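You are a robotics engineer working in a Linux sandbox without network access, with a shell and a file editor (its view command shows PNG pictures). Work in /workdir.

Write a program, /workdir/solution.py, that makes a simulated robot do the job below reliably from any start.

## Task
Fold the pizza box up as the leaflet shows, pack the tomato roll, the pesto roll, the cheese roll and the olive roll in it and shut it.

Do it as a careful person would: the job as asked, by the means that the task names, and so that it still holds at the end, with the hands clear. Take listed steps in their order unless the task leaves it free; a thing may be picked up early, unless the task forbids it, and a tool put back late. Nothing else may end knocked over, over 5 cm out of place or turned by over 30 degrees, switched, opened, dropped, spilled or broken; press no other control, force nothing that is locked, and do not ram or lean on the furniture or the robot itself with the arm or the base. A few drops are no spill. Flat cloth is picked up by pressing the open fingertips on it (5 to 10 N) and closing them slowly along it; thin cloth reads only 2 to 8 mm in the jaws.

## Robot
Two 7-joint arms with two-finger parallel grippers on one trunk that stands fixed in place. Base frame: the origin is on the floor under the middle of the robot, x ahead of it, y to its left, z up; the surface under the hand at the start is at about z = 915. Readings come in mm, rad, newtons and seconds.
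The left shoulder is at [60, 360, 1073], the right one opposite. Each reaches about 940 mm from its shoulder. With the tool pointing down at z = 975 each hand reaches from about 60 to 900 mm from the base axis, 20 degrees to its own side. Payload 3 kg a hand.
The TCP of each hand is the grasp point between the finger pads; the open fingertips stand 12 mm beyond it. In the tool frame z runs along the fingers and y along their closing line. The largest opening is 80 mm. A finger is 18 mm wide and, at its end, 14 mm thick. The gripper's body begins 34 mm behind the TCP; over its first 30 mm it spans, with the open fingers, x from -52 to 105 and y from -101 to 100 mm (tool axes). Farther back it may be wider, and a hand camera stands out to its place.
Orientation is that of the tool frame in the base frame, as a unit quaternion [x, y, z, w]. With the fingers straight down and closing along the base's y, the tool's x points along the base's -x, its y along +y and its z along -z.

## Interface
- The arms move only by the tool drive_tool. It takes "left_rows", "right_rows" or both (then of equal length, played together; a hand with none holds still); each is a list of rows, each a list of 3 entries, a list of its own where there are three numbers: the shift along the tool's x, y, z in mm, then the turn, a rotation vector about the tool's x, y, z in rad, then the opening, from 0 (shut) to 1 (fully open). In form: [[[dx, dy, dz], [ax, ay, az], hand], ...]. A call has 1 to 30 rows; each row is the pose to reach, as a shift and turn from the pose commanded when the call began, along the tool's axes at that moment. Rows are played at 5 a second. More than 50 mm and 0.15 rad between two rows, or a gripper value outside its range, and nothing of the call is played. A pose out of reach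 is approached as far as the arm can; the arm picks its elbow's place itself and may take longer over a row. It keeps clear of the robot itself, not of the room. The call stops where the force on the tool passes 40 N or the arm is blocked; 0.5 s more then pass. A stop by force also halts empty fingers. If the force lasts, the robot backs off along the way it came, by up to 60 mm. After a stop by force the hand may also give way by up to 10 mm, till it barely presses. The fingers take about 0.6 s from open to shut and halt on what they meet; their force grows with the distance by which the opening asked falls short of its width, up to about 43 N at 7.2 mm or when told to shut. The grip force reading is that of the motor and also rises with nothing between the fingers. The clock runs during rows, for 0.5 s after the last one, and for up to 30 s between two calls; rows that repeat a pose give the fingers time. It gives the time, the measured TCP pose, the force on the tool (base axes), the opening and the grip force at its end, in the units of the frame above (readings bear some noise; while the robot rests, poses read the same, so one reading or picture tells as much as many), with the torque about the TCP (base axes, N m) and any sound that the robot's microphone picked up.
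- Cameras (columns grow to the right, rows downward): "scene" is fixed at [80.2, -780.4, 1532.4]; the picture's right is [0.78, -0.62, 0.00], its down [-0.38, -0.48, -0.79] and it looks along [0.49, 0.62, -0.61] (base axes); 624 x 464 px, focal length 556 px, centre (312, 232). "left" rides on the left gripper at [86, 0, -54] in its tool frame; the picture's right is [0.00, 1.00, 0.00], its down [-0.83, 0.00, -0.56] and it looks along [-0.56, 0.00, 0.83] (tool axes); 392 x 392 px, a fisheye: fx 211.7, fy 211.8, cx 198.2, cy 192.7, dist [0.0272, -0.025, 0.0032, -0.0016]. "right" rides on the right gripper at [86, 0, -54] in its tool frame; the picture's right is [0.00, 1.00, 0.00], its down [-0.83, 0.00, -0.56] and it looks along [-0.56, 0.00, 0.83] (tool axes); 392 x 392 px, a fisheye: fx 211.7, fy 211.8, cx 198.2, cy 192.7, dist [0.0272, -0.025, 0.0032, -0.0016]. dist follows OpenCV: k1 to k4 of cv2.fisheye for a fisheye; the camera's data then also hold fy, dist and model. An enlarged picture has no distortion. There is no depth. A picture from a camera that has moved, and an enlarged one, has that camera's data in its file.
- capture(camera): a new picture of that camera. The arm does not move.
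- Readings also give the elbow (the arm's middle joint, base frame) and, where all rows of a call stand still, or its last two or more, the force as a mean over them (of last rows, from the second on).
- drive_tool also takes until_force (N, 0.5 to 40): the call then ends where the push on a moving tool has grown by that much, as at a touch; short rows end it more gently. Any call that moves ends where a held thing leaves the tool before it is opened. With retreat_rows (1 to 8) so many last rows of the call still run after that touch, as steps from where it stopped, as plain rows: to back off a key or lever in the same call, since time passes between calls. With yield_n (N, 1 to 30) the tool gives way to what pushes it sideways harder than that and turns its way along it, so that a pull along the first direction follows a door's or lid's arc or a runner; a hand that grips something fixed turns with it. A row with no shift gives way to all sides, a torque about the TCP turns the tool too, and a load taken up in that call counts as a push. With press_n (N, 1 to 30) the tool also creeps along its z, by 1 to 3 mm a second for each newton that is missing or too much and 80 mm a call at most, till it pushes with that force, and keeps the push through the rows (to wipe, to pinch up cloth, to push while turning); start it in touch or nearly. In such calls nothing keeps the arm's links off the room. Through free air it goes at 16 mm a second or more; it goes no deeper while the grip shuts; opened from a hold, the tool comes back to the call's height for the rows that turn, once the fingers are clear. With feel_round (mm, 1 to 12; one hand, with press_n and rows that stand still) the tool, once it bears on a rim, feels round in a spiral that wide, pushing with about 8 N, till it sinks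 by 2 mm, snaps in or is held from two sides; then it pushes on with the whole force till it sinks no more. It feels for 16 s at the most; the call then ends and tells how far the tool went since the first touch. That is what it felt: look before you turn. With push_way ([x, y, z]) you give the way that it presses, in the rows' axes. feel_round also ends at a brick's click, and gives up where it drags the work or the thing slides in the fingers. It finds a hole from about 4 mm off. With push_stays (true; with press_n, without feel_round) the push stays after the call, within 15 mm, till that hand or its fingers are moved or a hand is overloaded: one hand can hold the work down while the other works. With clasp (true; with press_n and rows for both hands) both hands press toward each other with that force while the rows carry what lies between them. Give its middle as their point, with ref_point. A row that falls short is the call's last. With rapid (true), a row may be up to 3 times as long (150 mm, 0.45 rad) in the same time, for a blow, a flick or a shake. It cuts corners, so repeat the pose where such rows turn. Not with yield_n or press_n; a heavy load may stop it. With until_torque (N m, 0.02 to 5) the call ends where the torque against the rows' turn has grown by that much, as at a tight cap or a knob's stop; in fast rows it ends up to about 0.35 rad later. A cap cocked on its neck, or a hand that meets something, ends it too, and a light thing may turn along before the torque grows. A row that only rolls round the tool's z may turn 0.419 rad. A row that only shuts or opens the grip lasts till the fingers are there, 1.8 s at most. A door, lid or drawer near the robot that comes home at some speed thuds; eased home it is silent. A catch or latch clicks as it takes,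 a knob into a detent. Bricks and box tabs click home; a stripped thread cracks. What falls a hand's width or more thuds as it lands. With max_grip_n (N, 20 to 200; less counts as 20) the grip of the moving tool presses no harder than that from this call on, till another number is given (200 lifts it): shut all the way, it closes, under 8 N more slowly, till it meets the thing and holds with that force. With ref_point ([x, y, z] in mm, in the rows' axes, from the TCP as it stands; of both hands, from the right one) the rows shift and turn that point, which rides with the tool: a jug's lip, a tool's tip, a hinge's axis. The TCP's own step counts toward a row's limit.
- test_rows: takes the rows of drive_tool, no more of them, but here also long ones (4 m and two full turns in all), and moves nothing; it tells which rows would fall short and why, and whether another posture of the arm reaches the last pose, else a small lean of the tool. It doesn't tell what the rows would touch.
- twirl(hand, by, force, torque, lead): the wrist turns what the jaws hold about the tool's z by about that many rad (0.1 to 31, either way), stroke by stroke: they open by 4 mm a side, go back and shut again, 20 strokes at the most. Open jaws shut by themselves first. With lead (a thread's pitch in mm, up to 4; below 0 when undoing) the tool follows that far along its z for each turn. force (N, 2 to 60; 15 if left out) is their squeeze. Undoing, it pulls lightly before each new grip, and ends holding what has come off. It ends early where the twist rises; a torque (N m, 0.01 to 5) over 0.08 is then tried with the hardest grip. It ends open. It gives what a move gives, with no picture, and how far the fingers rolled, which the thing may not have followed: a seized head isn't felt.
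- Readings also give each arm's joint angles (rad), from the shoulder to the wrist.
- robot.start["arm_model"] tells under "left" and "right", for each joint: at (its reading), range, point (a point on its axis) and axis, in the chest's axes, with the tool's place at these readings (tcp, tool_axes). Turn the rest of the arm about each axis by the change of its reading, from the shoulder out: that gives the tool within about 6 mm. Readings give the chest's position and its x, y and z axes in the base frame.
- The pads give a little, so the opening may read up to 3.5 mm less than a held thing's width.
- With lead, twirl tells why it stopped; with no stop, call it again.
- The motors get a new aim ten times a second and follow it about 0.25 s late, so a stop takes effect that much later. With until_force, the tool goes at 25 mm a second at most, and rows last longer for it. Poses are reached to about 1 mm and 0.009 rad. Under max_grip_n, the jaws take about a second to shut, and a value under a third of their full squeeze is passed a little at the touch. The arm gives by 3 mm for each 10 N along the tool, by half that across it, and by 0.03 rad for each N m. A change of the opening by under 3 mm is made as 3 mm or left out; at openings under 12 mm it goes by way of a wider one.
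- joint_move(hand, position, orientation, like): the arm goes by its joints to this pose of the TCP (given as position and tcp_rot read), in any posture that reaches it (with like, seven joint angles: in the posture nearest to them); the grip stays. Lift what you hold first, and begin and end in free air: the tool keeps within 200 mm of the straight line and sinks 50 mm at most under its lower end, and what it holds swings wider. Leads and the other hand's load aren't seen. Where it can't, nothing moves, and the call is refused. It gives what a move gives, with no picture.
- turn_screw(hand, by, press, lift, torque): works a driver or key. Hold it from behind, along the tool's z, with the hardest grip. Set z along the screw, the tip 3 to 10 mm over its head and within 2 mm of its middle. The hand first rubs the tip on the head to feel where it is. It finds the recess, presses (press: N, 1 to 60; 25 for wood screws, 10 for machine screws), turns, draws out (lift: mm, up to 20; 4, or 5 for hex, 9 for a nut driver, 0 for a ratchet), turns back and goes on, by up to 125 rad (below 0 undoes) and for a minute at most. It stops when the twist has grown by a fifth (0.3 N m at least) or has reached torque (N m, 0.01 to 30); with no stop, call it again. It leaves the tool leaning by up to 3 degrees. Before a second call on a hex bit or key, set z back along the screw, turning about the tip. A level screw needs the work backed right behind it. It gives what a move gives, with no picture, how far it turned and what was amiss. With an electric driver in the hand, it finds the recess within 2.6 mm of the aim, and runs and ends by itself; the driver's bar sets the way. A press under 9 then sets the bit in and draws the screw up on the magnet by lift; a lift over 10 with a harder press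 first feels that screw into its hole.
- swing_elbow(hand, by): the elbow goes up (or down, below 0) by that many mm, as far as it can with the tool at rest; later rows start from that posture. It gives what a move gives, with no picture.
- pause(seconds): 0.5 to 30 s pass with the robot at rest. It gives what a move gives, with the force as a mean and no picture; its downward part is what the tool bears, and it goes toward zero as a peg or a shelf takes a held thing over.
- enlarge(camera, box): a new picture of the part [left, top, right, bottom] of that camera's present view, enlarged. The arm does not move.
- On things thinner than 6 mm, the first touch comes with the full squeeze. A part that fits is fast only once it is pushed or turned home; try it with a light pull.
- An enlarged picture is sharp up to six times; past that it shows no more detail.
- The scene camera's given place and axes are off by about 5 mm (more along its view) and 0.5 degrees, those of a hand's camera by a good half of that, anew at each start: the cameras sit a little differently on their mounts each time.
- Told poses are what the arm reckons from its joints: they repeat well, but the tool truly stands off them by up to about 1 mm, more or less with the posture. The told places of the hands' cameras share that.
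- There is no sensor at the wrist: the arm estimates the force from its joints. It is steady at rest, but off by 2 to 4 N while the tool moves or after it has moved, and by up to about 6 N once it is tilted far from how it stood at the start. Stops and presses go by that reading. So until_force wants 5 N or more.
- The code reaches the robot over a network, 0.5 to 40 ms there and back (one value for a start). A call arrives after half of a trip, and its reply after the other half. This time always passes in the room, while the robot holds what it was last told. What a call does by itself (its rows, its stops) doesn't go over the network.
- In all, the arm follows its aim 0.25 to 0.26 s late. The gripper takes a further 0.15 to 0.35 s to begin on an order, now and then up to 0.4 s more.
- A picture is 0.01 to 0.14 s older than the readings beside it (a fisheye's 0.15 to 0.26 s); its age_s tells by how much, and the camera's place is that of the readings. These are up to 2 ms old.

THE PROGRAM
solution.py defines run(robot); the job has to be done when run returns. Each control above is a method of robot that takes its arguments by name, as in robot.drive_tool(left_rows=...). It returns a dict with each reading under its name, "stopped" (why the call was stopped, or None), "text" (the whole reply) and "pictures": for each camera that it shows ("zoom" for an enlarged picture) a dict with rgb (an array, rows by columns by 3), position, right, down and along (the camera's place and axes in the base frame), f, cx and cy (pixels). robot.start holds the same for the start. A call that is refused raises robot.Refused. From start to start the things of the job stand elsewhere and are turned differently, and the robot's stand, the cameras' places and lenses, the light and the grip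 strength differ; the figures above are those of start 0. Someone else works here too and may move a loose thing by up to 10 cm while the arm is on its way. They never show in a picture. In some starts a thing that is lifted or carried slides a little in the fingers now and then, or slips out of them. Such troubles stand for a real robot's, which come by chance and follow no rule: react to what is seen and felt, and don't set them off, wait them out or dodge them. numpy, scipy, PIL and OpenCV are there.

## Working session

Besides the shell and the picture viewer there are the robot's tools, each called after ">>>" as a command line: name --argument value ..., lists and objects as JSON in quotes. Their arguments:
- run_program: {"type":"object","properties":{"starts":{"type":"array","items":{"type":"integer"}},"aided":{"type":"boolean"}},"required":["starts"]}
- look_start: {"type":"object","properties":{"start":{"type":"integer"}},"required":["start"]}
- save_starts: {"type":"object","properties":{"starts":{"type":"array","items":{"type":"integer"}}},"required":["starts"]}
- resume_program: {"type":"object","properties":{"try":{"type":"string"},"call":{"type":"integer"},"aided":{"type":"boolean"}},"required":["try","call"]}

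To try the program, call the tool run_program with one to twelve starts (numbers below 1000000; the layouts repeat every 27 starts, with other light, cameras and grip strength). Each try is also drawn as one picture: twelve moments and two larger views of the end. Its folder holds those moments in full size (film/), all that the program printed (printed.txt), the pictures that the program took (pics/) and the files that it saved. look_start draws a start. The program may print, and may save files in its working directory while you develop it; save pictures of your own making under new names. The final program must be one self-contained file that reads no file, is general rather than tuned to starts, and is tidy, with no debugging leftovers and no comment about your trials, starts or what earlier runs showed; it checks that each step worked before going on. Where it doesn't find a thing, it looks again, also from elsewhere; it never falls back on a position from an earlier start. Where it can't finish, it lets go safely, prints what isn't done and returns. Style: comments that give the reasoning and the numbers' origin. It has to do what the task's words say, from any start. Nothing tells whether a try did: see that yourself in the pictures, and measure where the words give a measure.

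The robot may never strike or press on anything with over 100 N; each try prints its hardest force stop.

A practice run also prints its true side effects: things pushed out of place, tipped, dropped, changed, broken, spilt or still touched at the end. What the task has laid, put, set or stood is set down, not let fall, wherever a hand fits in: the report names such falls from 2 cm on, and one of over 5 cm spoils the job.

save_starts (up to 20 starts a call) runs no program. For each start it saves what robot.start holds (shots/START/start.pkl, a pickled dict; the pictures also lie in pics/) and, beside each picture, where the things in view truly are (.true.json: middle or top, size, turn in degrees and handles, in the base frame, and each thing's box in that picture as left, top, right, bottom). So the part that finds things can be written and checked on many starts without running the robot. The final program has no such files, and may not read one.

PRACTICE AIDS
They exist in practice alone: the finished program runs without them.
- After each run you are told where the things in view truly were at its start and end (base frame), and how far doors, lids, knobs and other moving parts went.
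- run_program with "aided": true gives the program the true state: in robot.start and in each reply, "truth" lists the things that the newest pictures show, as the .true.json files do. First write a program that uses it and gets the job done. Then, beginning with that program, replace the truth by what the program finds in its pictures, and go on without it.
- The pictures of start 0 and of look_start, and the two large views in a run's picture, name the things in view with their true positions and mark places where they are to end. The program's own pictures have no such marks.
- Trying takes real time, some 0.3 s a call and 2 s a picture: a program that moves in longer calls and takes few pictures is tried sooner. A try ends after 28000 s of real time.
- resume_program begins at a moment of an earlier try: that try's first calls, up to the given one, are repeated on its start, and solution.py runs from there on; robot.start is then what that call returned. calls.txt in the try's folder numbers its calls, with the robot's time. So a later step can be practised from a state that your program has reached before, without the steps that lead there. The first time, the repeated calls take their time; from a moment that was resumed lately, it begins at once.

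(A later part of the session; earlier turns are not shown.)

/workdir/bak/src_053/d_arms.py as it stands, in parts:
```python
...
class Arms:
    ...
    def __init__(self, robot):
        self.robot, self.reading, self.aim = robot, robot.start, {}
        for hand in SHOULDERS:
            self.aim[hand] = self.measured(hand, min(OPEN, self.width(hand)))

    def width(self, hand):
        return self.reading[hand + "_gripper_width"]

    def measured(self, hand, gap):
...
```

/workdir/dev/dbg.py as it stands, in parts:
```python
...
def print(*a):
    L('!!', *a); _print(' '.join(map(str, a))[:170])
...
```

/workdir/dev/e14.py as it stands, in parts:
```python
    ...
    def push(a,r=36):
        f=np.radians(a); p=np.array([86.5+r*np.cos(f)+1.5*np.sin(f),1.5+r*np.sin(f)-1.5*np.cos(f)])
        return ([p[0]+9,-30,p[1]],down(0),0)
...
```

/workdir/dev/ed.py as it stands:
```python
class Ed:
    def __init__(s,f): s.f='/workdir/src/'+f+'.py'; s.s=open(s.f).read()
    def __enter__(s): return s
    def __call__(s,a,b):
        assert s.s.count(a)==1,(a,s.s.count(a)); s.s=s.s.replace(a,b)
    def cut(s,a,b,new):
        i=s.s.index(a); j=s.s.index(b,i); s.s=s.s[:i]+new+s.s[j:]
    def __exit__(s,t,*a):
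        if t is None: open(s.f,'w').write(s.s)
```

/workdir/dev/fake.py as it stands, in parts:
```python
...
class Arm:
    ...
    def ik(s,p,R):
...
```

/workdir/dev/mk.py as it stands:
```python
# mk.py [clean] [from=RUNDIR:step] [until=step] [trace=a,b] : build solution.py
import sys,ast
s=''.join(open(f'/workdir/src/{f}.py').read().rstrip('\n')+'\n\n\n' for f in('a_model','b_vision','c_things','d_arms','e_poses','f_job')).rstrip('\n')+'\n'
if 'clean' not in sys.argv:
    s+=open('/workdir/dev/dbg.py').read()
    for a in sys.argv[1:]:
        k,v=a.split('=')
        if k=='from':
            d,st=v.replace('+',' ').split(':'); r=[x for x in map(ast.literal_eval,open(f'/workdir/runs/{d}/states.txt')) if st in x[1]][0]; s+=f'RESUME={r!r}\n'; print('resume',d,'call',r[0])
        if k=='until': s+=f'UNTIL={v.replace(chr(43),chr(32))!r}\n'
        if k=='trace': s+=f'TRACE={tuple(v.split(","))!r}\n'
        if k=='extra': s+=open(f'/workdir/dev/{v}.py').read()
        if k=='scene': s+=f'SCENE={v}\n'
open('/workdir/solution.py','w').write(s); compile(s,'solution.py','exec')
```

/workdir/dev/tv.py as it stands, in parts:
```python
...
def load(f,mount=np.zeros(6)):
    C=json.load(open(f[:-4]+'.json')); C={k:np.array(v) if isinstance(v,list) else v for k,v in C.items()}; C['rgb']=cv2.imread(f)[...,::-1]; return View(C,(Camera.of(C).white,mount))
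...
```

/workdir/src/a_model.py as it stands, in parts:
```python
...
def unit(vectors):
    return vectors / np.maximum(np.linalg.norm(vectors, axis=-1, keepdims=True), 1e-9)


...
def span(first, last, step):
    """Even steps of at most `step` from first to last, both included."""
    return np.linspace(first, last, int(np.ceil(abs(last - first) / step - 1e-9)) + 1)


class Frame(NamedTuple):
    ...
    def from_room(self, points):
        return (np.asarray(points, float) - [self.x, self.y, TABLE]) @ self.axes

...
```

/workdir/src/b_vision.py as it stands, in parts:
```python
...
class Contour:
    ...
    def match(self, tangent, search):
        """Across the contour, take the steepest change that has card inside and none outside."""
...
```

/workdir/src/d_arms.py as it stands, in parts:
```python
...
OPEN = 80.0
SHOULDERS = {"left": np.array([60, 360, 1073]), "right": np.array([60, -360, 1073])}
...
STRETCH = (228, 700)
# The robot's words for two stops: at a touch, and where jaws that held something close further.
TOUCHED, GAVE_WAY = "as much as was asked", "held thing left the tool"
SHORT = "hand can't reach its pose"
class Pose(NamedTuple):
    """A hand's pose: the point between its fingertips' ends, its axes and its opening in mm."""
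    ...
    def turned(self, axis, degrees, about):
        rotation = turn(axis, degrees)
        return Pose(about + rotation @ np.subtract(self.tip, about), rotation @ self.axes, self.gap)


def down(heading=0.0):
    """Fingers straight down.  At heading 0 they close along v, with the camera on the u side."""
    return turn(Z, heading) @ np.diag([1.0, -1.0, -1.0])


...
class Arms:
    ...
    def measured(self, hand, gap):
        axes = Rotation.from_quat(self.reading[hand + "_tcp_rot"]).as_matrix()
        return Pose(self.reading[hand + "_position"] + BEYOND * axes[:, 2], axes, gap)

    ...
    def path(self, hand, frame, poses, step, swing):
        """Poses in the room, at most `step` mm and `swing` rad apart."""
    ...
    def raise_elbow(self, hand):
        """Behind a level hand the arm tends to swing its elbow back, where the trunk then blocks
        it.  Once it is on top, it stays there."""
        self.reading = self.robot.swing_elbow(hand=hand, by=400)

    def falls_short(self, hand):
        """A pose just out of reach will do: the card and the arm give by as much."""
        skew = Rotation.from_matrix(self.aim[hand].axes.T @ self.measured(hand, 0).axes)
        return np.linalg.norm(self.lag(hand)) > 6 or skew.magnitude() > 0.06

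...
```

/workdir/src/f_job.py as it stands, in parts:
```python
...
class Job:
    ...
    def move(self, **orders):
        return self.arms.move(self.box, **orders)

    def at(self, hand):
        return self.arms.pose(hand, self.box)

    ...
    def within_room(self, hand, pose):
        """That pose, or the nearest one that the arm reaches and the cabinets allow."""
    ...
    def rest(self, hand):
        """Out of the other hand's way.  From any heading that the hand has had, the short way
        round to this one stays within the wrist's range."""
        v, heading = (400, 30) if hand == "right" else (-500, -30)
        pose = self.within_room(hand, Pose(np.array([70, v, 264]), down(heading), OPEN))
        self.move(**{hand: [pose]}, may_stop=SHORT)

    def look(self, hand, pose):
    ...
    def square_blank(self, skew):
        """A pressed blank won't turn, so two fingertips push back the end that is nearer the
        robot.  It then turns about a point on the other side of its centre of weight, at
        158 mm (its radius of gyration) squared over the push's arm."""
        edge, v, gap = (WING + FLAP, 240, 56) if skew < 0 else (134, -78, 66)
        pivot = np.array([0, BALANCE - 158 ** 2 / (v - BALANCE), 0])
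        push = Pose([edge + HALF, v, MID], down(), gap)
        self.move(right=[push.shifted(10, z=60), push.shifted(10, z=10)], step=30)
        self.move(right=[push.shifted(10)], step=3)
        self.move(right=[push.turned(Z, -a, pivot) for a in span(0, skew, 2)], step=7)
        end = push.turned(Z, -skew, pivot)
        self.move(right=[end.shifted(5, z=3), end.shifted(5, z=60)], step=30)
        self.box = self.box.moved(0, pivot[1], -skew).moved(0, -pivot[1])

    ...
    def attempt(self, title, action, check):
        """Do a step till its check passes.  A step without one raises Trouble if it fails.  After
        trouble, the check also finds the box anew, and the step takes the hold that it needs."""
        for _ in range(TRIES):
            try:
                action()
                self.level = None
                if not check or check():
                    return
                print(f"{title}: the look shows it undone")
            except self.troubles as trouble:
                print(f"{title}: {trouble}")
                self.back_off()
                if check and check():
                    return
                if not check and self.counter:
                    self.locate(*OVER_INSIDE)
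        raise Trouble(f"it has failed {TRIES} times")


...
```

```bash
cd /workdir && cat dev/show.py; ls runs/078_start9/film | head -20; python3 dev/show.py 078_start9:200 078_start12:188 077_start12:197 077_start9:182; grep -A12 '== raise the back wall' runs/078_start12/log.txt | cut -c1-220
```

```text
# show.py run:n ... : draw the saved fits
exec(open('dev/tv.py').read())
ims=[]
for a in sys.argv[1:]:
    run,n=a.split(':'); v,fr,an,d=pk(glob.glob(f'runs/{run}')[0][5:],int(n))
    im=draw(v,Fit(fr,an,v.mount,0,0)); cv2.putText(im,a,(5,20),0,.6,(0,255,255),1); ims.append(im)
while len(ims)%2: ims.append(0*ims[0])
cv2.imwrite('pics/s.png',np.vstack([np.hstack(ims[i:i+2]) for i in range(0,len(ims),2)]))
00_0s.png
01_27s.png
02_47s.png
03_72s.png
04_99s.png
05_121s.png
06_155s.png
07_188s.png
08_244s.png
09_310s.png
10_365s.png
11_428s.png
== raise the back wall call 178 t 359
    m179 slide:1136 t361 L [ 33.2 -87.9  19. ] e [ 0.4  0.  -1. ] F [ 0.8  2.4 -1.3] w 9.5 g 23.0  
    m180 look:902 t362 R [-14.  156.2 183.5] e [ 0.5 -0.8 -0.5] F [-0.2  1.3 -0.3] w 79.9 g 0.0  
  #181 fit ok [ 617.4 -210.7  179.2] share 0.66 doubt 0.4 true-est u 1.4 v 0.3 yaw 0.8 tilt 0 | front=90 inner=92 Fbe=88 Ffe=90 Fside=89 Nbe=84 Nfe=90 Nside=89 top=89
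  at [ 617.4 -210.7  179.2] depth 90.0
    m182 raise_back_wall:1318 t364 L [ 33.9 -91.7  19.3] e [ 0.2 -1.1 -1.2] F [ 1.4  0.8 -1.1] w 9.5 g 23.4 R [  0.2 319.6 141. ] e [ 0.2 -1.  -0.1] F [-1.6 -0.9  0.5] w 79.9 g 0.1  
    m183 raise_back_wall:1319 t366 R [  0.3 320.7  21.2] e [0.3 0.1 0.1] F [ 0.8 -0.2  0.7] w 79.9 g 0.1  
    m184 raise_back_wall:1320 t367 R [  0.2 295.8  18.3] e [0.2 0.6 0.7] F [ 0.   4.6 -0.1] w 79.9 g 0.1  
    m185 raise_back_wall:1321 t369 L [ 34.1 -89.   19.5] e [ 0.5 -1.1 -0.5] F [ 0.9 -0.8 -1.4] w 9.5 g 22.6 R [  0.2 283.3  71.3] e [ 0.2 -0.3  0.3] F [-0.1  1.9  0.5] w 79.9 g 0.0  
    m186 raise_back_wall:1322 t374 R [  0.5  33.4 266. ] e [ 0.5 -0.6 -0.7] F [-1.7 -0.4  0. ] w 79.9 g 0.0  
    m187 raise_back_wall:1323 t377 R [ -0.  227.1 227.5] e [-0.  -0.8 -0.3] F [-0.7  0.6 -0.3] w 79.9 g 0.2  
    m188 look:902 t378 R [ 34.2 179.2 274. ] e [ 0.2 -0.8  0. ] F [-0.6  0.9 -0.3] w 79.9 g 0.1  
  #189 fit ok [ 616.7 -211.3  179.7] share 0.72 doubt 0.4 back:31/31.5 true-est u 0.7 v -1.3 yaw 0.3 tilt 0 | back=32 front=90 inner=92 Fbe=88 Ffe=90 Fside=89 Nbe=85 Nfe=90 Nside=89 top=88Traceback (most recent call last):
  File "/workdir/dev/show.py", line 5, in <module>
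    run,n=a.split(':'); v,fr,an,d=pk(glob.glob(f'runs/{run}')[0][5:],int(n))
                                  ~~^^^^^^^^^^^^^^^^^^^^^^^^^^^^^^^^^^^^^^^^
  File "<string>", line 14, in pk
FileNotFoundError: [Errno 2] No such file or directory: 'runs/078_start12/v188.pkl'
```

```bash
cd /workdir && python3 dev/show.py 078_start9:200 078_start12:189 077_start12:197 077_start9:182
```

```text
(no output)
```

View /workdir/pics/s.png

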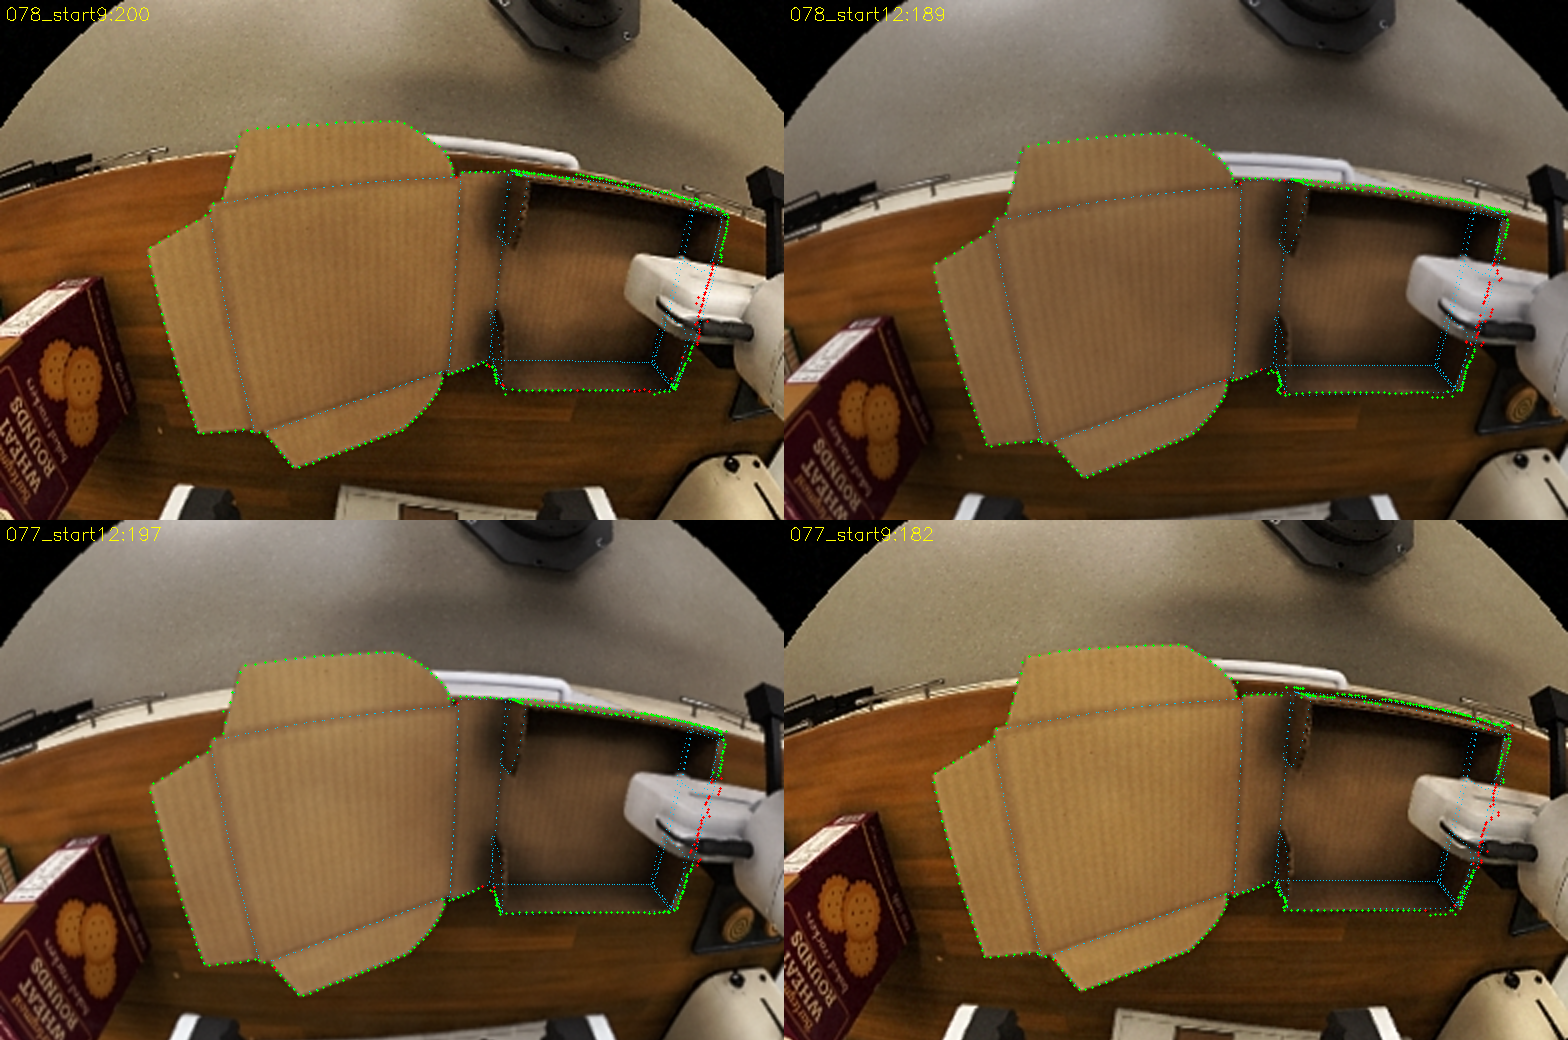

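```bash
cd /workdir && cat > solution.py <<'E'
import numpy as np
def show(t, r):
    print(t, *[f"{h[0].upper()} q {np.round(r[h+'_joint angles'],2).tolist()} el {np.round(r[h+'_elbow']).tolist()} tcp {np.round(r[h+'_position']).tolist()}" for h in ('left','right')])
def run(robot):
    r = robot.pause(seconds=0.5); show('now', r)
    r = robot.swing_elbow(hand='right', by=400); show('swing', r); print(r['text'][:300])
    for like in ([0,0,0,2,0,1.2,0],):
        try:
            r = robot.joint_move(hand='right', position=r['right_position'], orientation=r['right_tcp_rot'], like=like); show('jm', r); print(r['text'][:300])
        except robot.Refused as e: print('refused', e)
E
```

```text
(no output)
```

>>> resume_program --try "077_start9" --call 182 --aided true

```text
start 9: the program ran to its end; ended at 378 s after 3 calls; force stops 0; side effects: pizza box front is still touched; pizza box inner is still touched; picture: runs/079_start9/film.png
truly, at the start (base frame, mm): pizza box middle [701.0, -257.0, 916.0], turned 153.0 degrees; tomato roll middle [700.0, 117.0, 929.0], turned 12.0 degrees; pizza box inside top [700.0, -259.0, 918.0], turned 153.0 degrees; pesto roll middle [618.0, 99.0, 929.0], turned 82.0 degrees; cheese roll middle [718.0, 35.0, 929.0], turned 152.0 degrees; olive roll middle [635.0, 17.0, 929.0], turned -138.0 degrees; small baking tin middle [668.0, 67.0, 920.0], turned 12.0 degrees; kitchen scale tare button middle [826.0, 177.0, 934.0], slid to -0.0 (shut 0.0, open 2.0); pizza box right back ear middle [551.0, -310.0, 916.0], turned to 0.0 degrees (shut 90.0, open 0.0); pizza box right lid wing middle [508.0, -417.0, 916.0], turned to 0.0 degrees (shut 90.0, open 0.0); pizza box right side middle [602.0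, -207.0, 916.0], turned to 0.0 degrees (shut 90.0, open 0.0); pizza box back wall middle [649.0, -361.0, 916.0], turned to -0.0 degrees (shut 90.0, open 0.0); toaster browning dial middle [827.0, 10.0, 953.0], turned to 100.0 degrees (shut 0.0, open 250.0); pizza box lid middle [599.0, -459.0, 916.0], turned to -0.0 degrees (shut 90.0, open 0.0); kitchen scale middle [910.0, 235.0, 924.0], turned -88.0 degrees; kettle switch middle [863.0, 428.0, 953.0], turned to 0.0 degrees (shut 0.0, open 14.0)
truly, at the end (base frame, mm): pizza box middle [625.0, -246.0, 917.0], turned -179.0 degrees; tomato roll middle [700.0, 117.0, 929.0], turned 12.0 degrees; pizza box inside top [625.0, -248.0, 918.0], turned -179.0 degrees; pesto roll middle [618.0, 99.0, 929.0], turned 82.0 degrees; cheese roll middle [718.0, 35.0, 929.0], turned 152.0 degrees; olive roll middle [635.0, 17.0, 929.0], turned -138.0 degrees; pizza box right front ear middle [565.0, -159.0, 941.0], turned to 89.6 degrees (shut 90.0, open 0.0); pizza box inner wall middle [623.0, -161.0, 941.0], turned to 91.0 degrees (shut 90.0, open 0.0); pizza box front wall middle [623.0, -155.0, 941.0], turned to 89.5 degrees (shut 90.0, open 0.0); pizza box wall top middle [623.0, -158.0, 965.0], turned to 89.5 degrees (shut 90.0, open 0.0); pizza box left front ear middle [681.0, -157.0, 941.0], turned to 89.6 degrees (shut 90.0, open 0.0); pizza box right side middle [538.0, -248.0, 941.0], turned to 89.1 degrees (shut 90.0, open 0.0); pizza box left side middle [712.0, -245.0, 941.0], turned to 89.2 degrees (shut 90.0, open 0.0); pizza box right back ear middle [567.0, -337.0, 941.0], turned to 87.7 degrees (shut 90.0, open 0.0); pizza box left back ear middle [686.0, -334.0, 941.0], turned to 89.5 degrees (shut 90.0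, open 0.0); pizza box lid flap middle [631.0, -545.0, 1038.0], turned to 1.4 degrees (shut 90.0, open 0.0)
truly, parts that move: kitchen scale tare button slides from 0 (shut) to 2 (open) mm: -0 at the start, -0 to -0 on the way, -0 at the end; pizza box right back ear turns from 90 (shut) to 0 (open) degrees: 0 at the start, 0 to 151.3 on the way, 87.7 at the end; pizza box right lid wing turns from 90 (shut) to 0 (open) degrees: 0 at the start, 0 to 0.1 on the way, 0 at the end; pizza box right side turns from 90 (shut) to 0 (open) degrees: 0 at the start, -0.1 to 97.8 on the way, 89.1 at the end; pizza box back wall turns from 90 (shut) to 0 (open) degrees: -0 at the start, -2.7 to 6.3 on the way, 0.1 at the end; toaster browning dial turns from 0 (shut) to 250 (open) degrees: 100 at the start, 100 to 100 on the way, 100 at the end; pizza box lid turns from 90 (shut) to 0 (open) degrees: -0 at the start, -2.3 to 10.8 on the way, -0.8 at the end; kettle switch turns from 0 (shut) to 14 (open) degrees: 0 at the start, 0 to 0 on the way, 0 at the end
now L q [-1.89, -0.89, 2.4, 1.26, 0.6, 1.21, 0.52] el [201.0, 107.0, 1224.0] tcp [594.0, -158.0, 946.0] R q [-1.72, -0.53, 1.29, 1.8, 0.51, 1.52, -0.52] el [159.0, -233.0, 1357.0] tcp [595.0, -427.0, 1201.0]
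swing L q [-1.89, -0.89, 2.4, 1.26, 0.6, 1.21, 0.52] el [201.0, 107.0, 1224.0] tcp [594.0, -159.0, 946.0] R q [-1.18, -0.14, 0.99, 1.82, 0.12, 1.4, -0.23] el [124.0, -333.0, 1392.0] tcp [596.0, -427.0, 1201.0]
t: 375.8
left_position: [593.8, -158.6, 946.2]
left_tcp_rot: [-0.01, 1.0, 0.0, 0.0]
left_ft_force: [0.9, -0.8, -0.8]
left_torque: [-0.09, 0.0, 0.05]
left_gripper_width: 9.2
left_grip_force: 40.7
left_joint angles: [-1.887, -0.892, 2.398, 1.257, 0.597, 1.213, 0.517]
left_elbow: [201.0, 106.9, 1224.3]
jm L q [-1.89, -0.89, 2.4, 1.26, 0.6, 1.21, 0.52] el [201.0, 107.0, 1224.0] tcp [594.0, -159.0, 946.0] R q [-0.19, -0.07, 0.07, 1.82, 0.0, 1.39, -0.14] el [119.0, -366.0, 1394.0] tcp [596.0, -428.0, 1201.0]
t: 378.1
left_position: [593.6, -158.6, 946.3]
left_tcp_rot: [-0.01, 1.0, 0.0, 0.0]
left_ft_force: [1.0, -0.1, -1.4]
left_torque: [-0.06, -0.1, 0.03]
left_gripper_width: 9.2
left_grip_force: 40.8
left_joint angles: [-1.887, -0.892, 2.398, 1.257, 0.597, 1.213, 0.517]
left_elbow: [201.0, 106.9, 1224.3
```

```bash
cd /workdir && for s in 12 9; do echo == $s; awk '{print}' runs/078_start$s/joints.txt | python3 -c "
import sys,re
last=None
for l in sys.stdin:
    m=re.match(r'(\d+) (\S+) L q \[(.*?)\] el \[(.*?)\] R q \[(.*?)\] el \[(.*?)\]',l)
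    L=[float(x) for x in m[3].split()];R=[float(x) for x in m[5].split()]
    k=L[:3]+R[:3]
    if last is None or max(abs(a-b) for a,b in zip(k,last))>.55: print(m[1],m[2],'L',L[:4],L[4],'R',R[:4]); last=k
"; done
```

```text
== 12
1 survey:958 L [0.2, -0.2, 0.1, 1.8] 0.0 R [0.1, -0.1, 0.1, 2.0]
20 drag_blank:987 L [0.2, -0.2, 0.1, 1.8] 0.0 R [0.1, 0.5, -0.0, 1.7]
43 look:902 L [0.6, 0.6, 0.3, 1.1] -0.2 R [-0.2, 0.3, -0.2, 1.5]
47 rest:898 L [-0.0, -0.2, 0.3, 2.0] 0.1 R [-0.2, 0.3, -0.2, 1.5]
50 take_overhang:1070 L [-0.0, -0.3, 0.9, 2.5] -0.5 R [-0.0, -0.0, -0.1, 1.9]
52 take_overhang:1070 L [-1.0, -1.0, 2.1, 2.0] -1.9 R [-0.0, -0.0, -0.1, 1.9]
54 look:902 L [-1.6, -0.6, 2.7, 2.1] -2.1 R [-0.0, -0.0, -0.1, 1.9]
62 start_far_side:1151 L [-1.0, -1.7, 1.6, 2.0] -0.7 R [-0.2, 0.5, 0.2, 1.8]
87 set_near_side:1193 L [-1.4, -0.8, 2.3, 1.8] 0.9 R [-0.2, 0.2, -0.1, 1.7]
115 start_front_wall:1214 L [-1.2, -0.3, 1.5, 1.8] 0.3 R [0.3, -0.1, -0.3, 2.6]
123 start_front_wall:1220 L [-1.2, -0.3, 1.5, 1.8] 0.3 R [0.3, 0.2, 0.3, 2.1]
127 hold_near_side:1101 L [-1.2, -0.3, 1.5, 1.8] 0.3 R [0.2, -0.3, -0.3, 2.6]
134 look:902 L [-1.9, -0.9, 2.1, 1.0] 0.8 R [0.3, -0.1, -0.3, 2.6]
166 pinch_back_ear:1300 L [-1.9, -1.0, 2.4, 1.1] 0.6 R [1.5, -0.3, -1.5, 2.5]
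172 pinch_back_ear:1299 L [-1.9, -1.0, 2.4, 1.1] 0.6 R [0.6, 0.6, -0.8, 1.8]
177 look:902 L [-1.9, -1.0, 2.4, 1.1] 0.6 R [0.3, 0.0, -0.5, 1.9]
190 fold_on_lid:1338 L [-1.8, -0.7, 2.4, 1.6] 0.7 R [0.4, 0.7, -0.5, 1.3]
201 look:902 L [-1.8, -0.8, 2.3, 1.4] 0.6 R [0.4, 0.0, -0.5, 1.9]
== 9
1 survey:958 L [0.1, 0.0, 0.1, 1.8] -0.0 R [0.0, -0.4, 0.1, 2.3]
2 look:902 L [0.1, 0.0, 0.1, 1.8] -0.0 R [-0.0, 0.2, 0.1, 1.6]
49 look:902 L [0.7, 0.7, 0.1, 1.0] -0.1 R [-0.3, 0.3, -0.1, 1.5]
53 rest:898 L [0.1, -0.2, 0.1, 2.0] 0.0 R [-0.3, 0.3, -0.1, 1.5]
56 take_overhang:1070 L [0.1, -0.3, 0.7, 2.5] -0.7 R [-0.1, 0.0, 0.0, 1.9]
58 take_overhang:1070 L [0.6, 0.6, 0.6, 2.1] -2.4 R [-0.1, 0.0, 0.0, 1.9]
73 fold_far_side:1163 L [0.9, 0.6, 0.2, 2.0] -2.2 R [-0.1, 0.6, 0.3, 1.4]
97 set_near_side:1193 L [0.2, 0.9, 0.9, 1.4] -0.3 R [-0.2, 0.3, -0.1, 1.6]
126 start_front_wall:1214 L [-0.2, 0.0, 0.6, 1.8] -0.0 R [0.1, -0.1, -0.1, 2.5]
145 look:902 L [0.4, 0.7, 0.5, 1.0] -0.4 R [0.1, -0.0, -0.1, 2.5]
201 fold_on_lid:1338 L [0.4, 0.8, 0.5, 1.4] -0.2 R [0.2, 0.7, -0.3, 1.2]
212 look:902 L [0.5, 0.8, 0.4, 1.2] -0.3 R [-0.0, 0.1, -0.2, 1.8]
```

```bash
cd /workdir && sed -n 22,34p runs/078_start9/log.txt | cut -c1-200; ls runs/078_start9/pics | head -20; grep -h 'square_blank' runs/07[1-8]*/log.txt | awk '{print $2, $4,$5,$6,$7,$8}' | grep -v ' 1[01]\.[0-9]\]' | tail -40 | cut -c1-100 | column -c 200
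```

```text
    m18 rest:898 t33 R [ 69.5 400.7 263.3] e [-0.5  0.7 -0.7] F [-2.4 -2.4 -0.8] w 79.9 g 0.1  
    m19 withdraw:1629 t35 L [ 294.9 -384.8  222.1] e [ 0.1 -0.   0.1] F [ 0.6  1.3 -0.7] w 79.9 g 0.0  
    m20 withdraw:1629 t35 L [ 294.9 -384.8  222. ] e [ 0.1 -0.   0. ] F [ 0.6  1.2 -0.7] w 79.9 g 0.1  
    m21 withdraw:1629 t36 L [ 294.9 -384.8  222.1] e [ 0.1 -0.   0.1] F [ 0.6  1.2 -0.6] w 79.9 g 0.0  
    m22 rest:898 t38 L [ 234.4 -499.6  264.5] e [0.3 0.4 0.5] F [ 0.9  1.6 -0.5] w 79.9 g 0.1  
    m23 look:902 t41 R [-25.6  20.  194.9] e [ 0.4 -0.   0.9] F [-1.8 -2.6 -1.9] w 79.9 g 0.0  
  #24 fit ok [ 742.9 -270.8  174.3] share 0.97 doubt 0.3 true-est u 2.0 v -0.6 yaw -0.3 tilt 0 | 
    m25 look:902 t43 R [-15.8 120.4 205. ] e [0.2 0.4 1. ] F [-0.4 -1.2 -1.7] w 79.9 g 0.1  
  #26 fit ok [ 743.8 -270.8  174.3] share 0.97 doubt 0.4 true-est u 2.9 v -0.5 yaw -0.3 tilt 0 | 
    m27 drag_blank:987 t46 R [-25.   17.4  12.7] e [-0.1 -0.1  1.7] F [-0.9 -2.2 -1.3] w 79.9 g 0.1  
    m28 drag_blank:988 t48 R [-25.1  17.7   5.1] e [-0.2  0.2  1.1] F [ 0.6 -0.6 -1. ] w 79.9 g 0.0  
    m29 drag_blank:989 t49 R [-25.4  17.5   3.8] e [-0.5 -0.  -0.2] F [ 2.1  1.  10.2] w 79.9 g 0.0  
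    m30 drag_blank:990 t52 R [97.1 30.1  3.9] e [-2.4  0.1 -0.1] F [-2.9 -2.   7.6] w 79.9 g 0.1  
000_left.json
000_left.png
000_right.json
000_right.png
000_scene.json
000_scene.png
003_right.json
003_right.png
006_right.json
006_right.png
008_right.json
008_right.png
011_right.json
011_right.png
013_right.json
013_right.png
030_right.json
030_right.png
032_right.json
032_right.pngbash: column: command not found
```

View /workdir/runs/078_start9/film/01_27s.png

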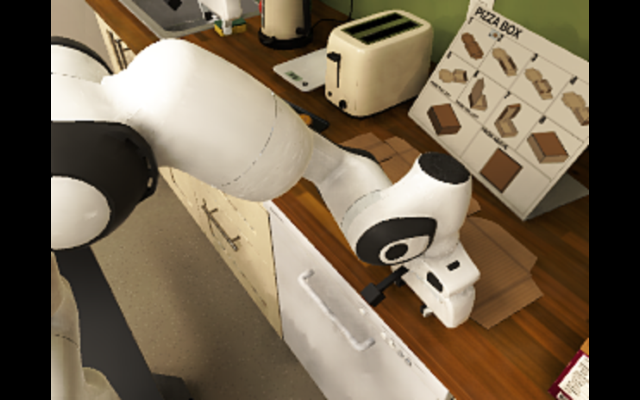

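```bash
cd /workdir && python3 dev/show.py 078_start9:24 078_start9:11 && grep -h 'fit ok' runs/077_start9/log.txt | head -9 | cut -c1-120; grep -h -E 'square_blank|drag_blank' runs/077_start9/log.txt | head -12 | cut -c1-150
```

```text
  #1 fit ok [ 698.5 -259.4  153.2] share 0.97 doubt 3.8  | 
  #3 fit ok [ 698.2 -256.7  153.3] share 0.98 doubt 3.5 true-est u -2.6 v -1.0 yaw -0.3 tilt 0 | 
  #5 fit ok [ 703.2 -259.2  153.3] share 0.98 doubt 3.6 true-est u 2.9 v -1.0 yaw -0.3 tilt 0 | 
  #7 fit ok [ 697.1 -258.2  153.4] share 0.99 doubt 3.5 true-est u -3.0 v -2.8 yaw -0.4 tilt 0 | 
  #11 fit ok [ 703.  -257.7  153.2] share 0.98 doubt 0.4 true-est u 2.2 v 0.3 yaw -0.2 tilt 0 | 
  #17 fit ok [ 749.6 -269.9  178.2] share 0.99 doubt 0.4 true-est u 1.7 v -0.9 yaw -0.2 tilt 0 | 
  #24 fit ok [ 663.7 -258.7  179.3] share 0.92 doubt 0.4 true-est u 1.7 v 0.3 yaw -0.3 tilt 0 | 
  #31 fit ok [ 619.6 -253.   179.6] share 0.97 doubt 0.4 true-est u 1.6 v -0.0 yaw 0.4 tilt 0 | 
  #38 fit ok [ 615.  -251.6  179.7] share 0.99 doubt 0.4 true-est u 2.0 v -0.6 yaw 0.3 tilt 0 | 
    m12 square_blank:1001 t20 R [139.4 240.   11.3] e [-0.1  0.  -0.2] F [ 0.  -2.5 -0.7] w 55.9 g 0.0  
    m13 square_blank:1002 t22 R [139.3 239.8   1.3] e [-0.2 -0.2 -0.2] F [ 0.5 -1.3 -0.8] w 55.9 g 0.1  
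    m14 square_blank:1003 t28 R [-28.6 264.    1.2] e [-0.2 -0.2 -0.3] F [ 0.6 -0.9  1. ] w 55.9 g 0.1  
    m15 square_blank:1005 t29 R [-22.8 264.4  61. ] e [ 0.6  0.3 -0.5] F [ 1.7 -1.4 -1.2] w 55.9 g 0.1  
    m18 drag_blank:987 t34 R [-24.5  21.8  11.3] e [ 0.4 -0.8  0.3] F [-0.9 -1.6  0.3] w 79.9 g 0.0  
    m19 drag_blank:988 t36 R [-24.5  22.3   4.2] e [ 0.4 -0.3  0.2] F [-1.5 -0.7 -2.4] w 79.9 g 0.1  
    m20 drag_blank:989 t37 R [-25.   22.3   3.9] e [-0.2 -0.3 -0.1] F [ 4.3 -1.1 11. ] w 79.9 g 0.0  
    m21 drag_blank:990 t40 R [96.7  9.8  3.9] e [-2.8  0.2 -0.1] F [-7.5 -0.6  6.9] w 79.9 g 0.0  
    m22 drag_blank:991 t41 R [100.    9.1  46.5] e [ 0.6 -0.4 -7.5] F [-2.4 -0.9 -2.5] w 79.9 g 0.2  
    m25 drag_blank:987 t46 R [-14.2  21.7  11.5] e [ 0.1 -0.3  0.5] F [-1.7 -1.3 -0.3] w 79.9 g 0.2  
    m26 drag_blank:988 t47 R [-14.1  21.8   4.6] e [ 0.3 -0.2  0.6] F [ 0.3 -1.8  0.8] w 79.9 g 0.1  
    m27 drag_blank:989 t49 R [-14.3  21.7   4.2] e [ 0.1 -0.3  0.2] F [ 3.2 -1.7 10.2] w 79.9 g 0.0  
```

View /workdir/pics/s.png

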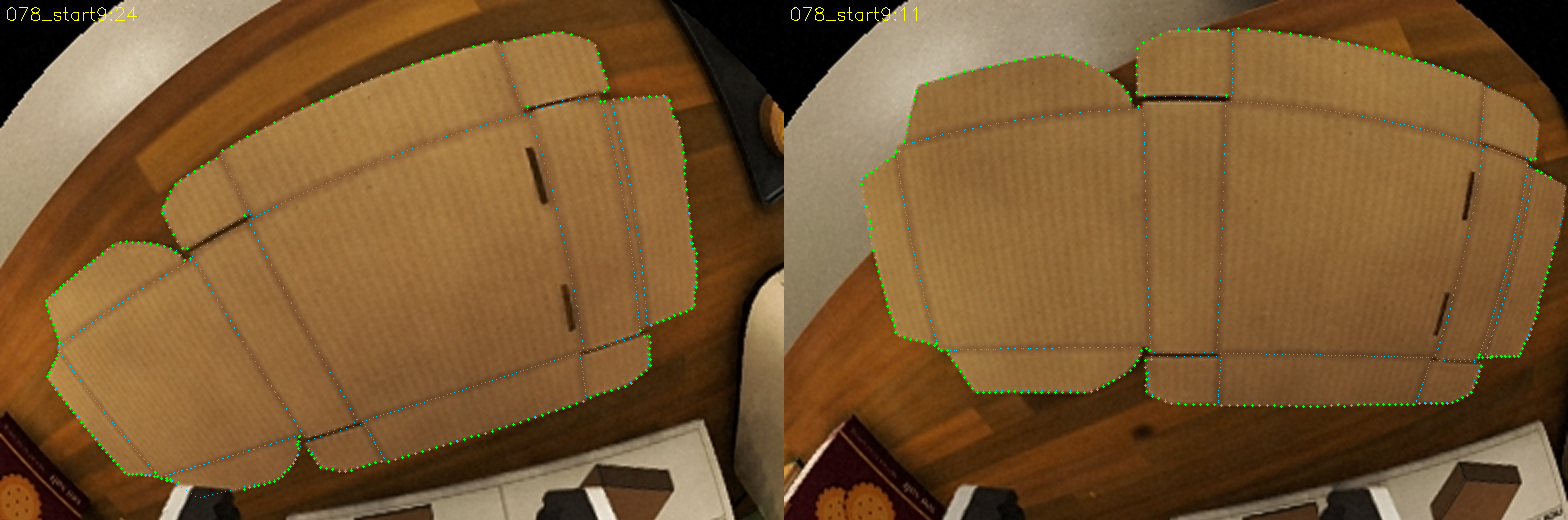

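```bash
cd /workdir && python3 - <<'E'
exec(open('/workdir/dev/ed.py').read())
with Ed('d_arms') as e:
    e('''    def falls_short(self, hand):''','''    def is_wound(self, hand):
        """As the upper arm passes the upright, the joints before and after the shoulder's can
        wind up against each other.  The elbow then sticks out sideways, in the other arm's way."""
        return abs(self.reading[hand + "_joint angles"][2]) > 1

    def unwind(self, hand):
        """With the upper arm upright, those two turn back and the hand hardly moves."""
        self.raise_elbow(hand)
        first, lean, third, *others = self.reading[hand + "_joint angles"]
        if self.is_wound(hand) and abs(lean) < 0.3:
            self.reading = self.robot.joint_move(
                hand=hand, position=self.reading[hand + "_position"],
                orientation=self.reading[hand + "_tcp_rot"], like=[first + third, 0, 0, *others])
            self.aim[hand] = self.measured(hand, self.aim[hand].gap)

    def falls_short(self, hand):''')
    e('''# The robot's words''','''UPRIGHT = 580    # up to this far out from the shoulder, a raised hand's upper arm can be upright
# The robot's words''')
with Ed('f_job') as e:
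    e('''        pose = self.within_room(hand, Pose(np.array([70, v, 264]), down(heading), OPEN))
        self.move(**{hand: [pose]}, may_stop=SHORT)
''','''        out = [70, v] - self.box.from_room(SHOULDERS[hand])[:2]
        spot = [70, v] - unit(out) * max(0, np.linalg.norm(out) - UPRIGHT)
        pose = self.within_room(hand, Pose(np.r_[spot, 264], down(heading), OPEN))
        self.move(**{hand: [pose]}, may_stop=SHORT)
        if self.arms.is_wound(hand):
            with suppress(self.robot.Refused):
                self.arms.unwind(hand)
''')
    e('''        self.move(right=[push.turned(Z, -a, pivot) for a in span(0, skew, 2)], step=7)
        end = push.turned(Z, -skew, pivot)
''','''        self.move(right=[push.turned(Z, -a, pivot) for a in span(0, skew, 2)], step=5,
                  until_force=12, may_stop=TOUCHED)    # a fingertip may catch on the counter
        end = self.at("right")
''')
    e('''            try:
                action()
''','''            try:
                for hand in SHOULDERS:
                    if hand != self.holder and self.arms.is_wound(hand):
                        self.rest(hand)
                action()
''')
E
python3 - <<'E'
import sys; sys.path.insert(0,'/workdir/dev')
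from fake import *
st=pickle.load(open('/workdir/shots/0/start.pkl','rb'))
a=Arm('right',st['right_joint angles'])
for d in (400,450,500,540,580,620,660):
    for _ in range(5): e=a.ik(np.array([60+d,-360,915+264+12.]),np.diag([-1.,1,-1]))
    print(d,round(e,1),a.q.round(2))
E
G=35 python3 dev/dry2.py 0 1 2 3 6 8 9 11 12 13 2>&1 | cut -c1-200
```

```text
400 0.0 [ 0.   -0.5  -0.   -2.27 -0.    1.76  0.79]
450 0.0 [ 0.   -0.35 -0.   -2.13 -0.    1.78  0.79]
500 0.0 [ 0.   -0.2  -0.   -1.98 -0.    1.79  0.79]
540 0.0 [ 0.   -0.07 -0.   -1.85 -0.    1.77  0.79]
580 0.0 [ 0.    0.05 -0.   -1.69  0.    1.75  0.79]
620 0.0 [ 0.    0.19 -0.   -1.52  0.    1.71  0.79]
660 0.0 [ 0.    0.34 -0.   -1.3   0.    1.64  0.79]
start 0 (628.0, -220.0, 174.0) 435
   fold in the near back  fold_ear gap 32 L7R8 r: lim 0.06 j4 low 65  
   fold in the near back  fold_ear gap 29 L7R5 r: lim 0.09 j4 low 57  
   fold in the near back  fold_ear gap 29 L7R5 r: lim 0.41 j4 low 63  
   fold in the near back  fold_ear gap 32 L7R5 r: lim 0.27 j4 low 62  
   square the far back ea pinch_back_ear gap 15 L6R5 r: lim 0.84 j4 low 56  
   square the far back ea pinch_back_ear gap 13 L6R5 r: lim 0.85 j4 low 56  
   square the far back ea pinch_back_ear gap 15 L6R5 r: lim 0.85 j4 low 56  
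   square the far back ea pinch_back_ear gap 29 L6R5 r: lim 0.84 j4 low 56  
   t 562 nearside:90,-218 backwall:90,-156 nearwing:100,-156 theflap:90,-156
start 1 (725.0, -241.0, -167.0) 585
   fold in the near back  fold_ear gap 31 L7R5 r: lim 0.55 j4 low 57  
   fold in the near back  fold_ear gap 31 L7R5 r: lim 0.92 j4 low 63  
   fold in the near back  fold_ear gap 35 L7R5 r: lim 0.76 j4 low 62  
   square the far back ea pinch_back_ear gap 17 L6R5 r: lim 1.07 j4 low 56  
   square the far back ea pinch_back_ear gap 15 L6R5 r: lim 1.05 j4 low 56  
   square the far back ea pinch_back_ear gap 17 L6R5 r: lim 1.07 j4 low 56  
   square the far back ea pinch_back_ear gap 31 L6R5 r: lim 1.01 j4 low 56  
   t 571 farside:76,-213 nearside:90,-213 backwall:60,-98 nearwing:90,-98 boxdown:60,-83
start 2 (720.0, -190.0, 178.0) 585
   fold in the near back  fold_ear gap 26 L7R8 r: lim 0.53 j4 low 65  
   fold in the near back  fold_ear gap 30 L7R5 r: lim 0.56 j4 low 57  
   fold in the near back  fold_ear gap 30 L7R5 r: lim 0.93 j4 low 63  
   fold in the near back  fold_ear gap 33 L7R5 r: lim 0.76 j4 low 62  
   square the far back ea pinch_back_ear gap 19 L6R5 r: lim 1.06 j4 low 56  
   square the far back ea pinch_back_ear gap 16 L6R5 r: lim 1.04 j4 low 56  
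   square the far back ea pinch_back_ear gap 18 L6R5 r: lim 1.06 j4 low 56  
   square the far back ea pinch_back_ear gap 33 L6R5 r: lim 1.01 j4 low 56  
   t 569 nearside:90,-193 backwall:60,-93 nearwing:90,-93 boxdown:60,-86
start 3 (621.0, -218.0, -170.0) 385
   fold in the near back  fold_ear gap 31 L7R8 r: lim 0.06 j4 low 56  
   fold in the near back  fold_ear gap 29 L7R5 r: lim 0.09 j4 low 56  
   fold in the near back  fold_ear gap 29 L7R5 r: lim 0.41 j4 low 63  
   fold in the near back  fold_ear gap 32 L7R5 r: lim 0.27 j4 low 62  
   square the far back ea pinch_back_ear gap 15 L6R5 r: lim 0.67 j4 low 56  
   square the far back ea pinch_back_ear gap 13 L6R5 r: lim 0.68 j4 low 56  
   square the far back ea pinch_back_ear gap 15 L6R5 r: lim 0.67 j4 low 56  
   square the far back ea pinch_back_ear gap 29 L6R5 r: lim 0.67 j4 low 56  
   t 570 nearside:140,-216 wallover:110,-215 backear:90,-215 backwall:90,-139 nearwing:150,-139 theflap:90,-139
start 6 (534.0, -223.0, 176.0) 285
   start the far side stop_pressing gap 35 L5R2 r: lim 0.21 j7 low 51  
   fold in the near back  fold_ear gap 32 L7R8 r: lim 0.07 j4 low 56  
   fold in the near back  fold_ear gap 31 L7R5 r: lim 0.09 j4 low 56  
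   fold in the near back  fold_ear gap 31 L7R5 r: lim 0.41 j4 low 63  
   fold in the near back  fold_ear gap 34 L7R5 r: lim 0.27 j4 low 62  
   square the far back ea pinch_back_ear gap 16 L6R5 r: lim 0.60 j4 low 56  
   square the far back ea pinch_back_ear gap 14 L6R5 r: lim 0.62 j4 low 56  
   square the far back ea pinch_back_ear gap 16 L6R5 r: lim 0.61 j4 low 56  
   square the far back ea pinch_back_ear gap 30 L6R5 r: lim 0.60 j4 low 56  
   t 575 farside:76,-205 nearside:240,-205 wallover:210,-205 backear:170,-205 backwall:110,-90 nearwing:250,-90 theflap:90,-90
start 8 (728.0, -338.0, -165.0) 585
   fold in the near back  fold_ear gap 31 L7R5 r: lim 0.51 j4 low 59  
   fold in the near back  fold_ear gap 31 L7R5 r: lim 0.86 j4 low 63  
   square the far back ea pinch_back_ear gap 15 L6R5 r: lim 1.07 j4 low 56  
   square the far back ea pinch_back_ear gap 13 L6R5 r: lim 1.06 j4 low 56  
   square the far back ea pinch_back_ear gap 15 L6R5 r: lim 1.08 j4 low 56  
   square the far back ea pinch_back_ear gap 29 L6R5 r: lim 1.01 j4 low 56  
   roll 0 right [-33.  33.] [676, 542]
   roll 1 left [ 33. -33.] [666, 703]
   roll 2 right [33. 33.] [605, 477]
   roll 3 right [-33. -33.] [656, 555]
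   t 575 nearside:70,-312 wallover:70,-256 backear:90,-247 backwall:60,-250 nearwing:90,-243 boxdown:60,-235
start 9 (701.0, -257.0, 153.0) 535
   fold in the near back  fold_ear gap 27 L7R5 r: lim 0.39 j4 low 57  
   fold in the near back  fold_ear gap 27 L7R5 r: lim 0.74 j4 low 63  
   fold in the near back  fold_ear gap 31 L7R5 r: lim 0.60 j4 low 62  
   square the far back ea pinch_back_ear gap 13 L6R5 r: lim 1.24 j4 low 56  
   square the far back ea pinch_back_ear gap 11 L6R5 r: lim 1.25 j4 low 56  
   square the far back ea pinch_back_ear gap 13 L6R5 r: lim 1.24 j4 low 56  
   square the far back ea pinch_back_ear gap 27 L6R5 r: lim 1.24 j4 low 56  
   roll 3 right [-33.  33.] [604, 502]
   t 567 nearside:90,-257 backwall:90,-203 boxdown:60,-188
start 11 (604.0, -180.0, -166.0) 385
   fold in the near back  fold_ear gap 24 L7R8 r: lim 0.05 j4 low 57  
   square the far back ea pinch_back_ear gap 25 L6R5 r: lim 0.69 j4 low 56  
   square the far back ea pinch_back_ear gap 22 L6R5 r: lim 0.73 j4 low 56  
   square the far back ea pinch_back_ear gap 25 L6R5 r: lim 0.72 j4 low 56  
   t 574 farside:76,-136 nearside:120,-136 wallover:100,-128 backear:90,-128 backwall:90,-21 nearwing:130,-21 theflap:90,-21
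start 12 (674.0, -289.0, 157.0) 535
   fold in the near back  fold_ear gap 27 L7R5 r: lim 0.40 j4 low 57  
   fold in the near back  fold_ear gap 27 L7R5 r: lim 0.74 j4 low 63  
   fold in the near back  fold_ear gap 31 L7R5 r: lim 0.61 j4 low 62  
   square the far back ea pinch_back_ear gap 12 L6R5 r: lim 1.25 j4 low 56  
   square the far back ea pinch_back_ear gap 10 L6R5 r: lim 1.26 j4 low 56  
   square the far back ea pinch_back_ear gap 12 L6R5 r: lim 1.25 j4 low 56  
   square the far back ea pinch_back_ear gap 26 L6R5 r: lim 1.24 j4 low 56  
   roll 2 right [-33.  33.] [676, 503]
   t 570 nearside:90,-289 backwall:90,-197 boxdown:60,-182
start 13 (720.0, -223.0, 165.0) 585
   fold in the near back  fold_ear gap 32 L7R8 r: lim 0.53 j4 low 65  
   fold in the near back  fold_ear gap 29 L7R5 r: lim 0.55 j4 low 57  
   fold in the near back  fold_ear gap 29 L7R5 r: lim 0.92 j4 low 63  
   fold in the near back  fold_ear gap 33 L7R5 r: lim 0.76 j4 low 62  
   square the far back ea pinch_back_ear gap 17 L6R5 r: lim 1.07 j4 low 56  
   square the far back ea pinch_back_ear gap 14 L6R5 r: lim 1.05 j4 low 56  
   square the far back ea pinch_back_ear gap 16 L6R5 r: lim 1.07 j4 low 56  
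   square the far back ea pinch_back_ear gap 31 L6R5 r: lim 1.01 j4 low 56  
   roll 2 right [-33.  33.] [682, 576]
   t 568 nearside:90,-219 backwall:60,-112 nearwing:90,-112 boxdown:60,-97
```

```bash
cd /workdir && python3 dev/mk.py
```

```text
(no output)
```

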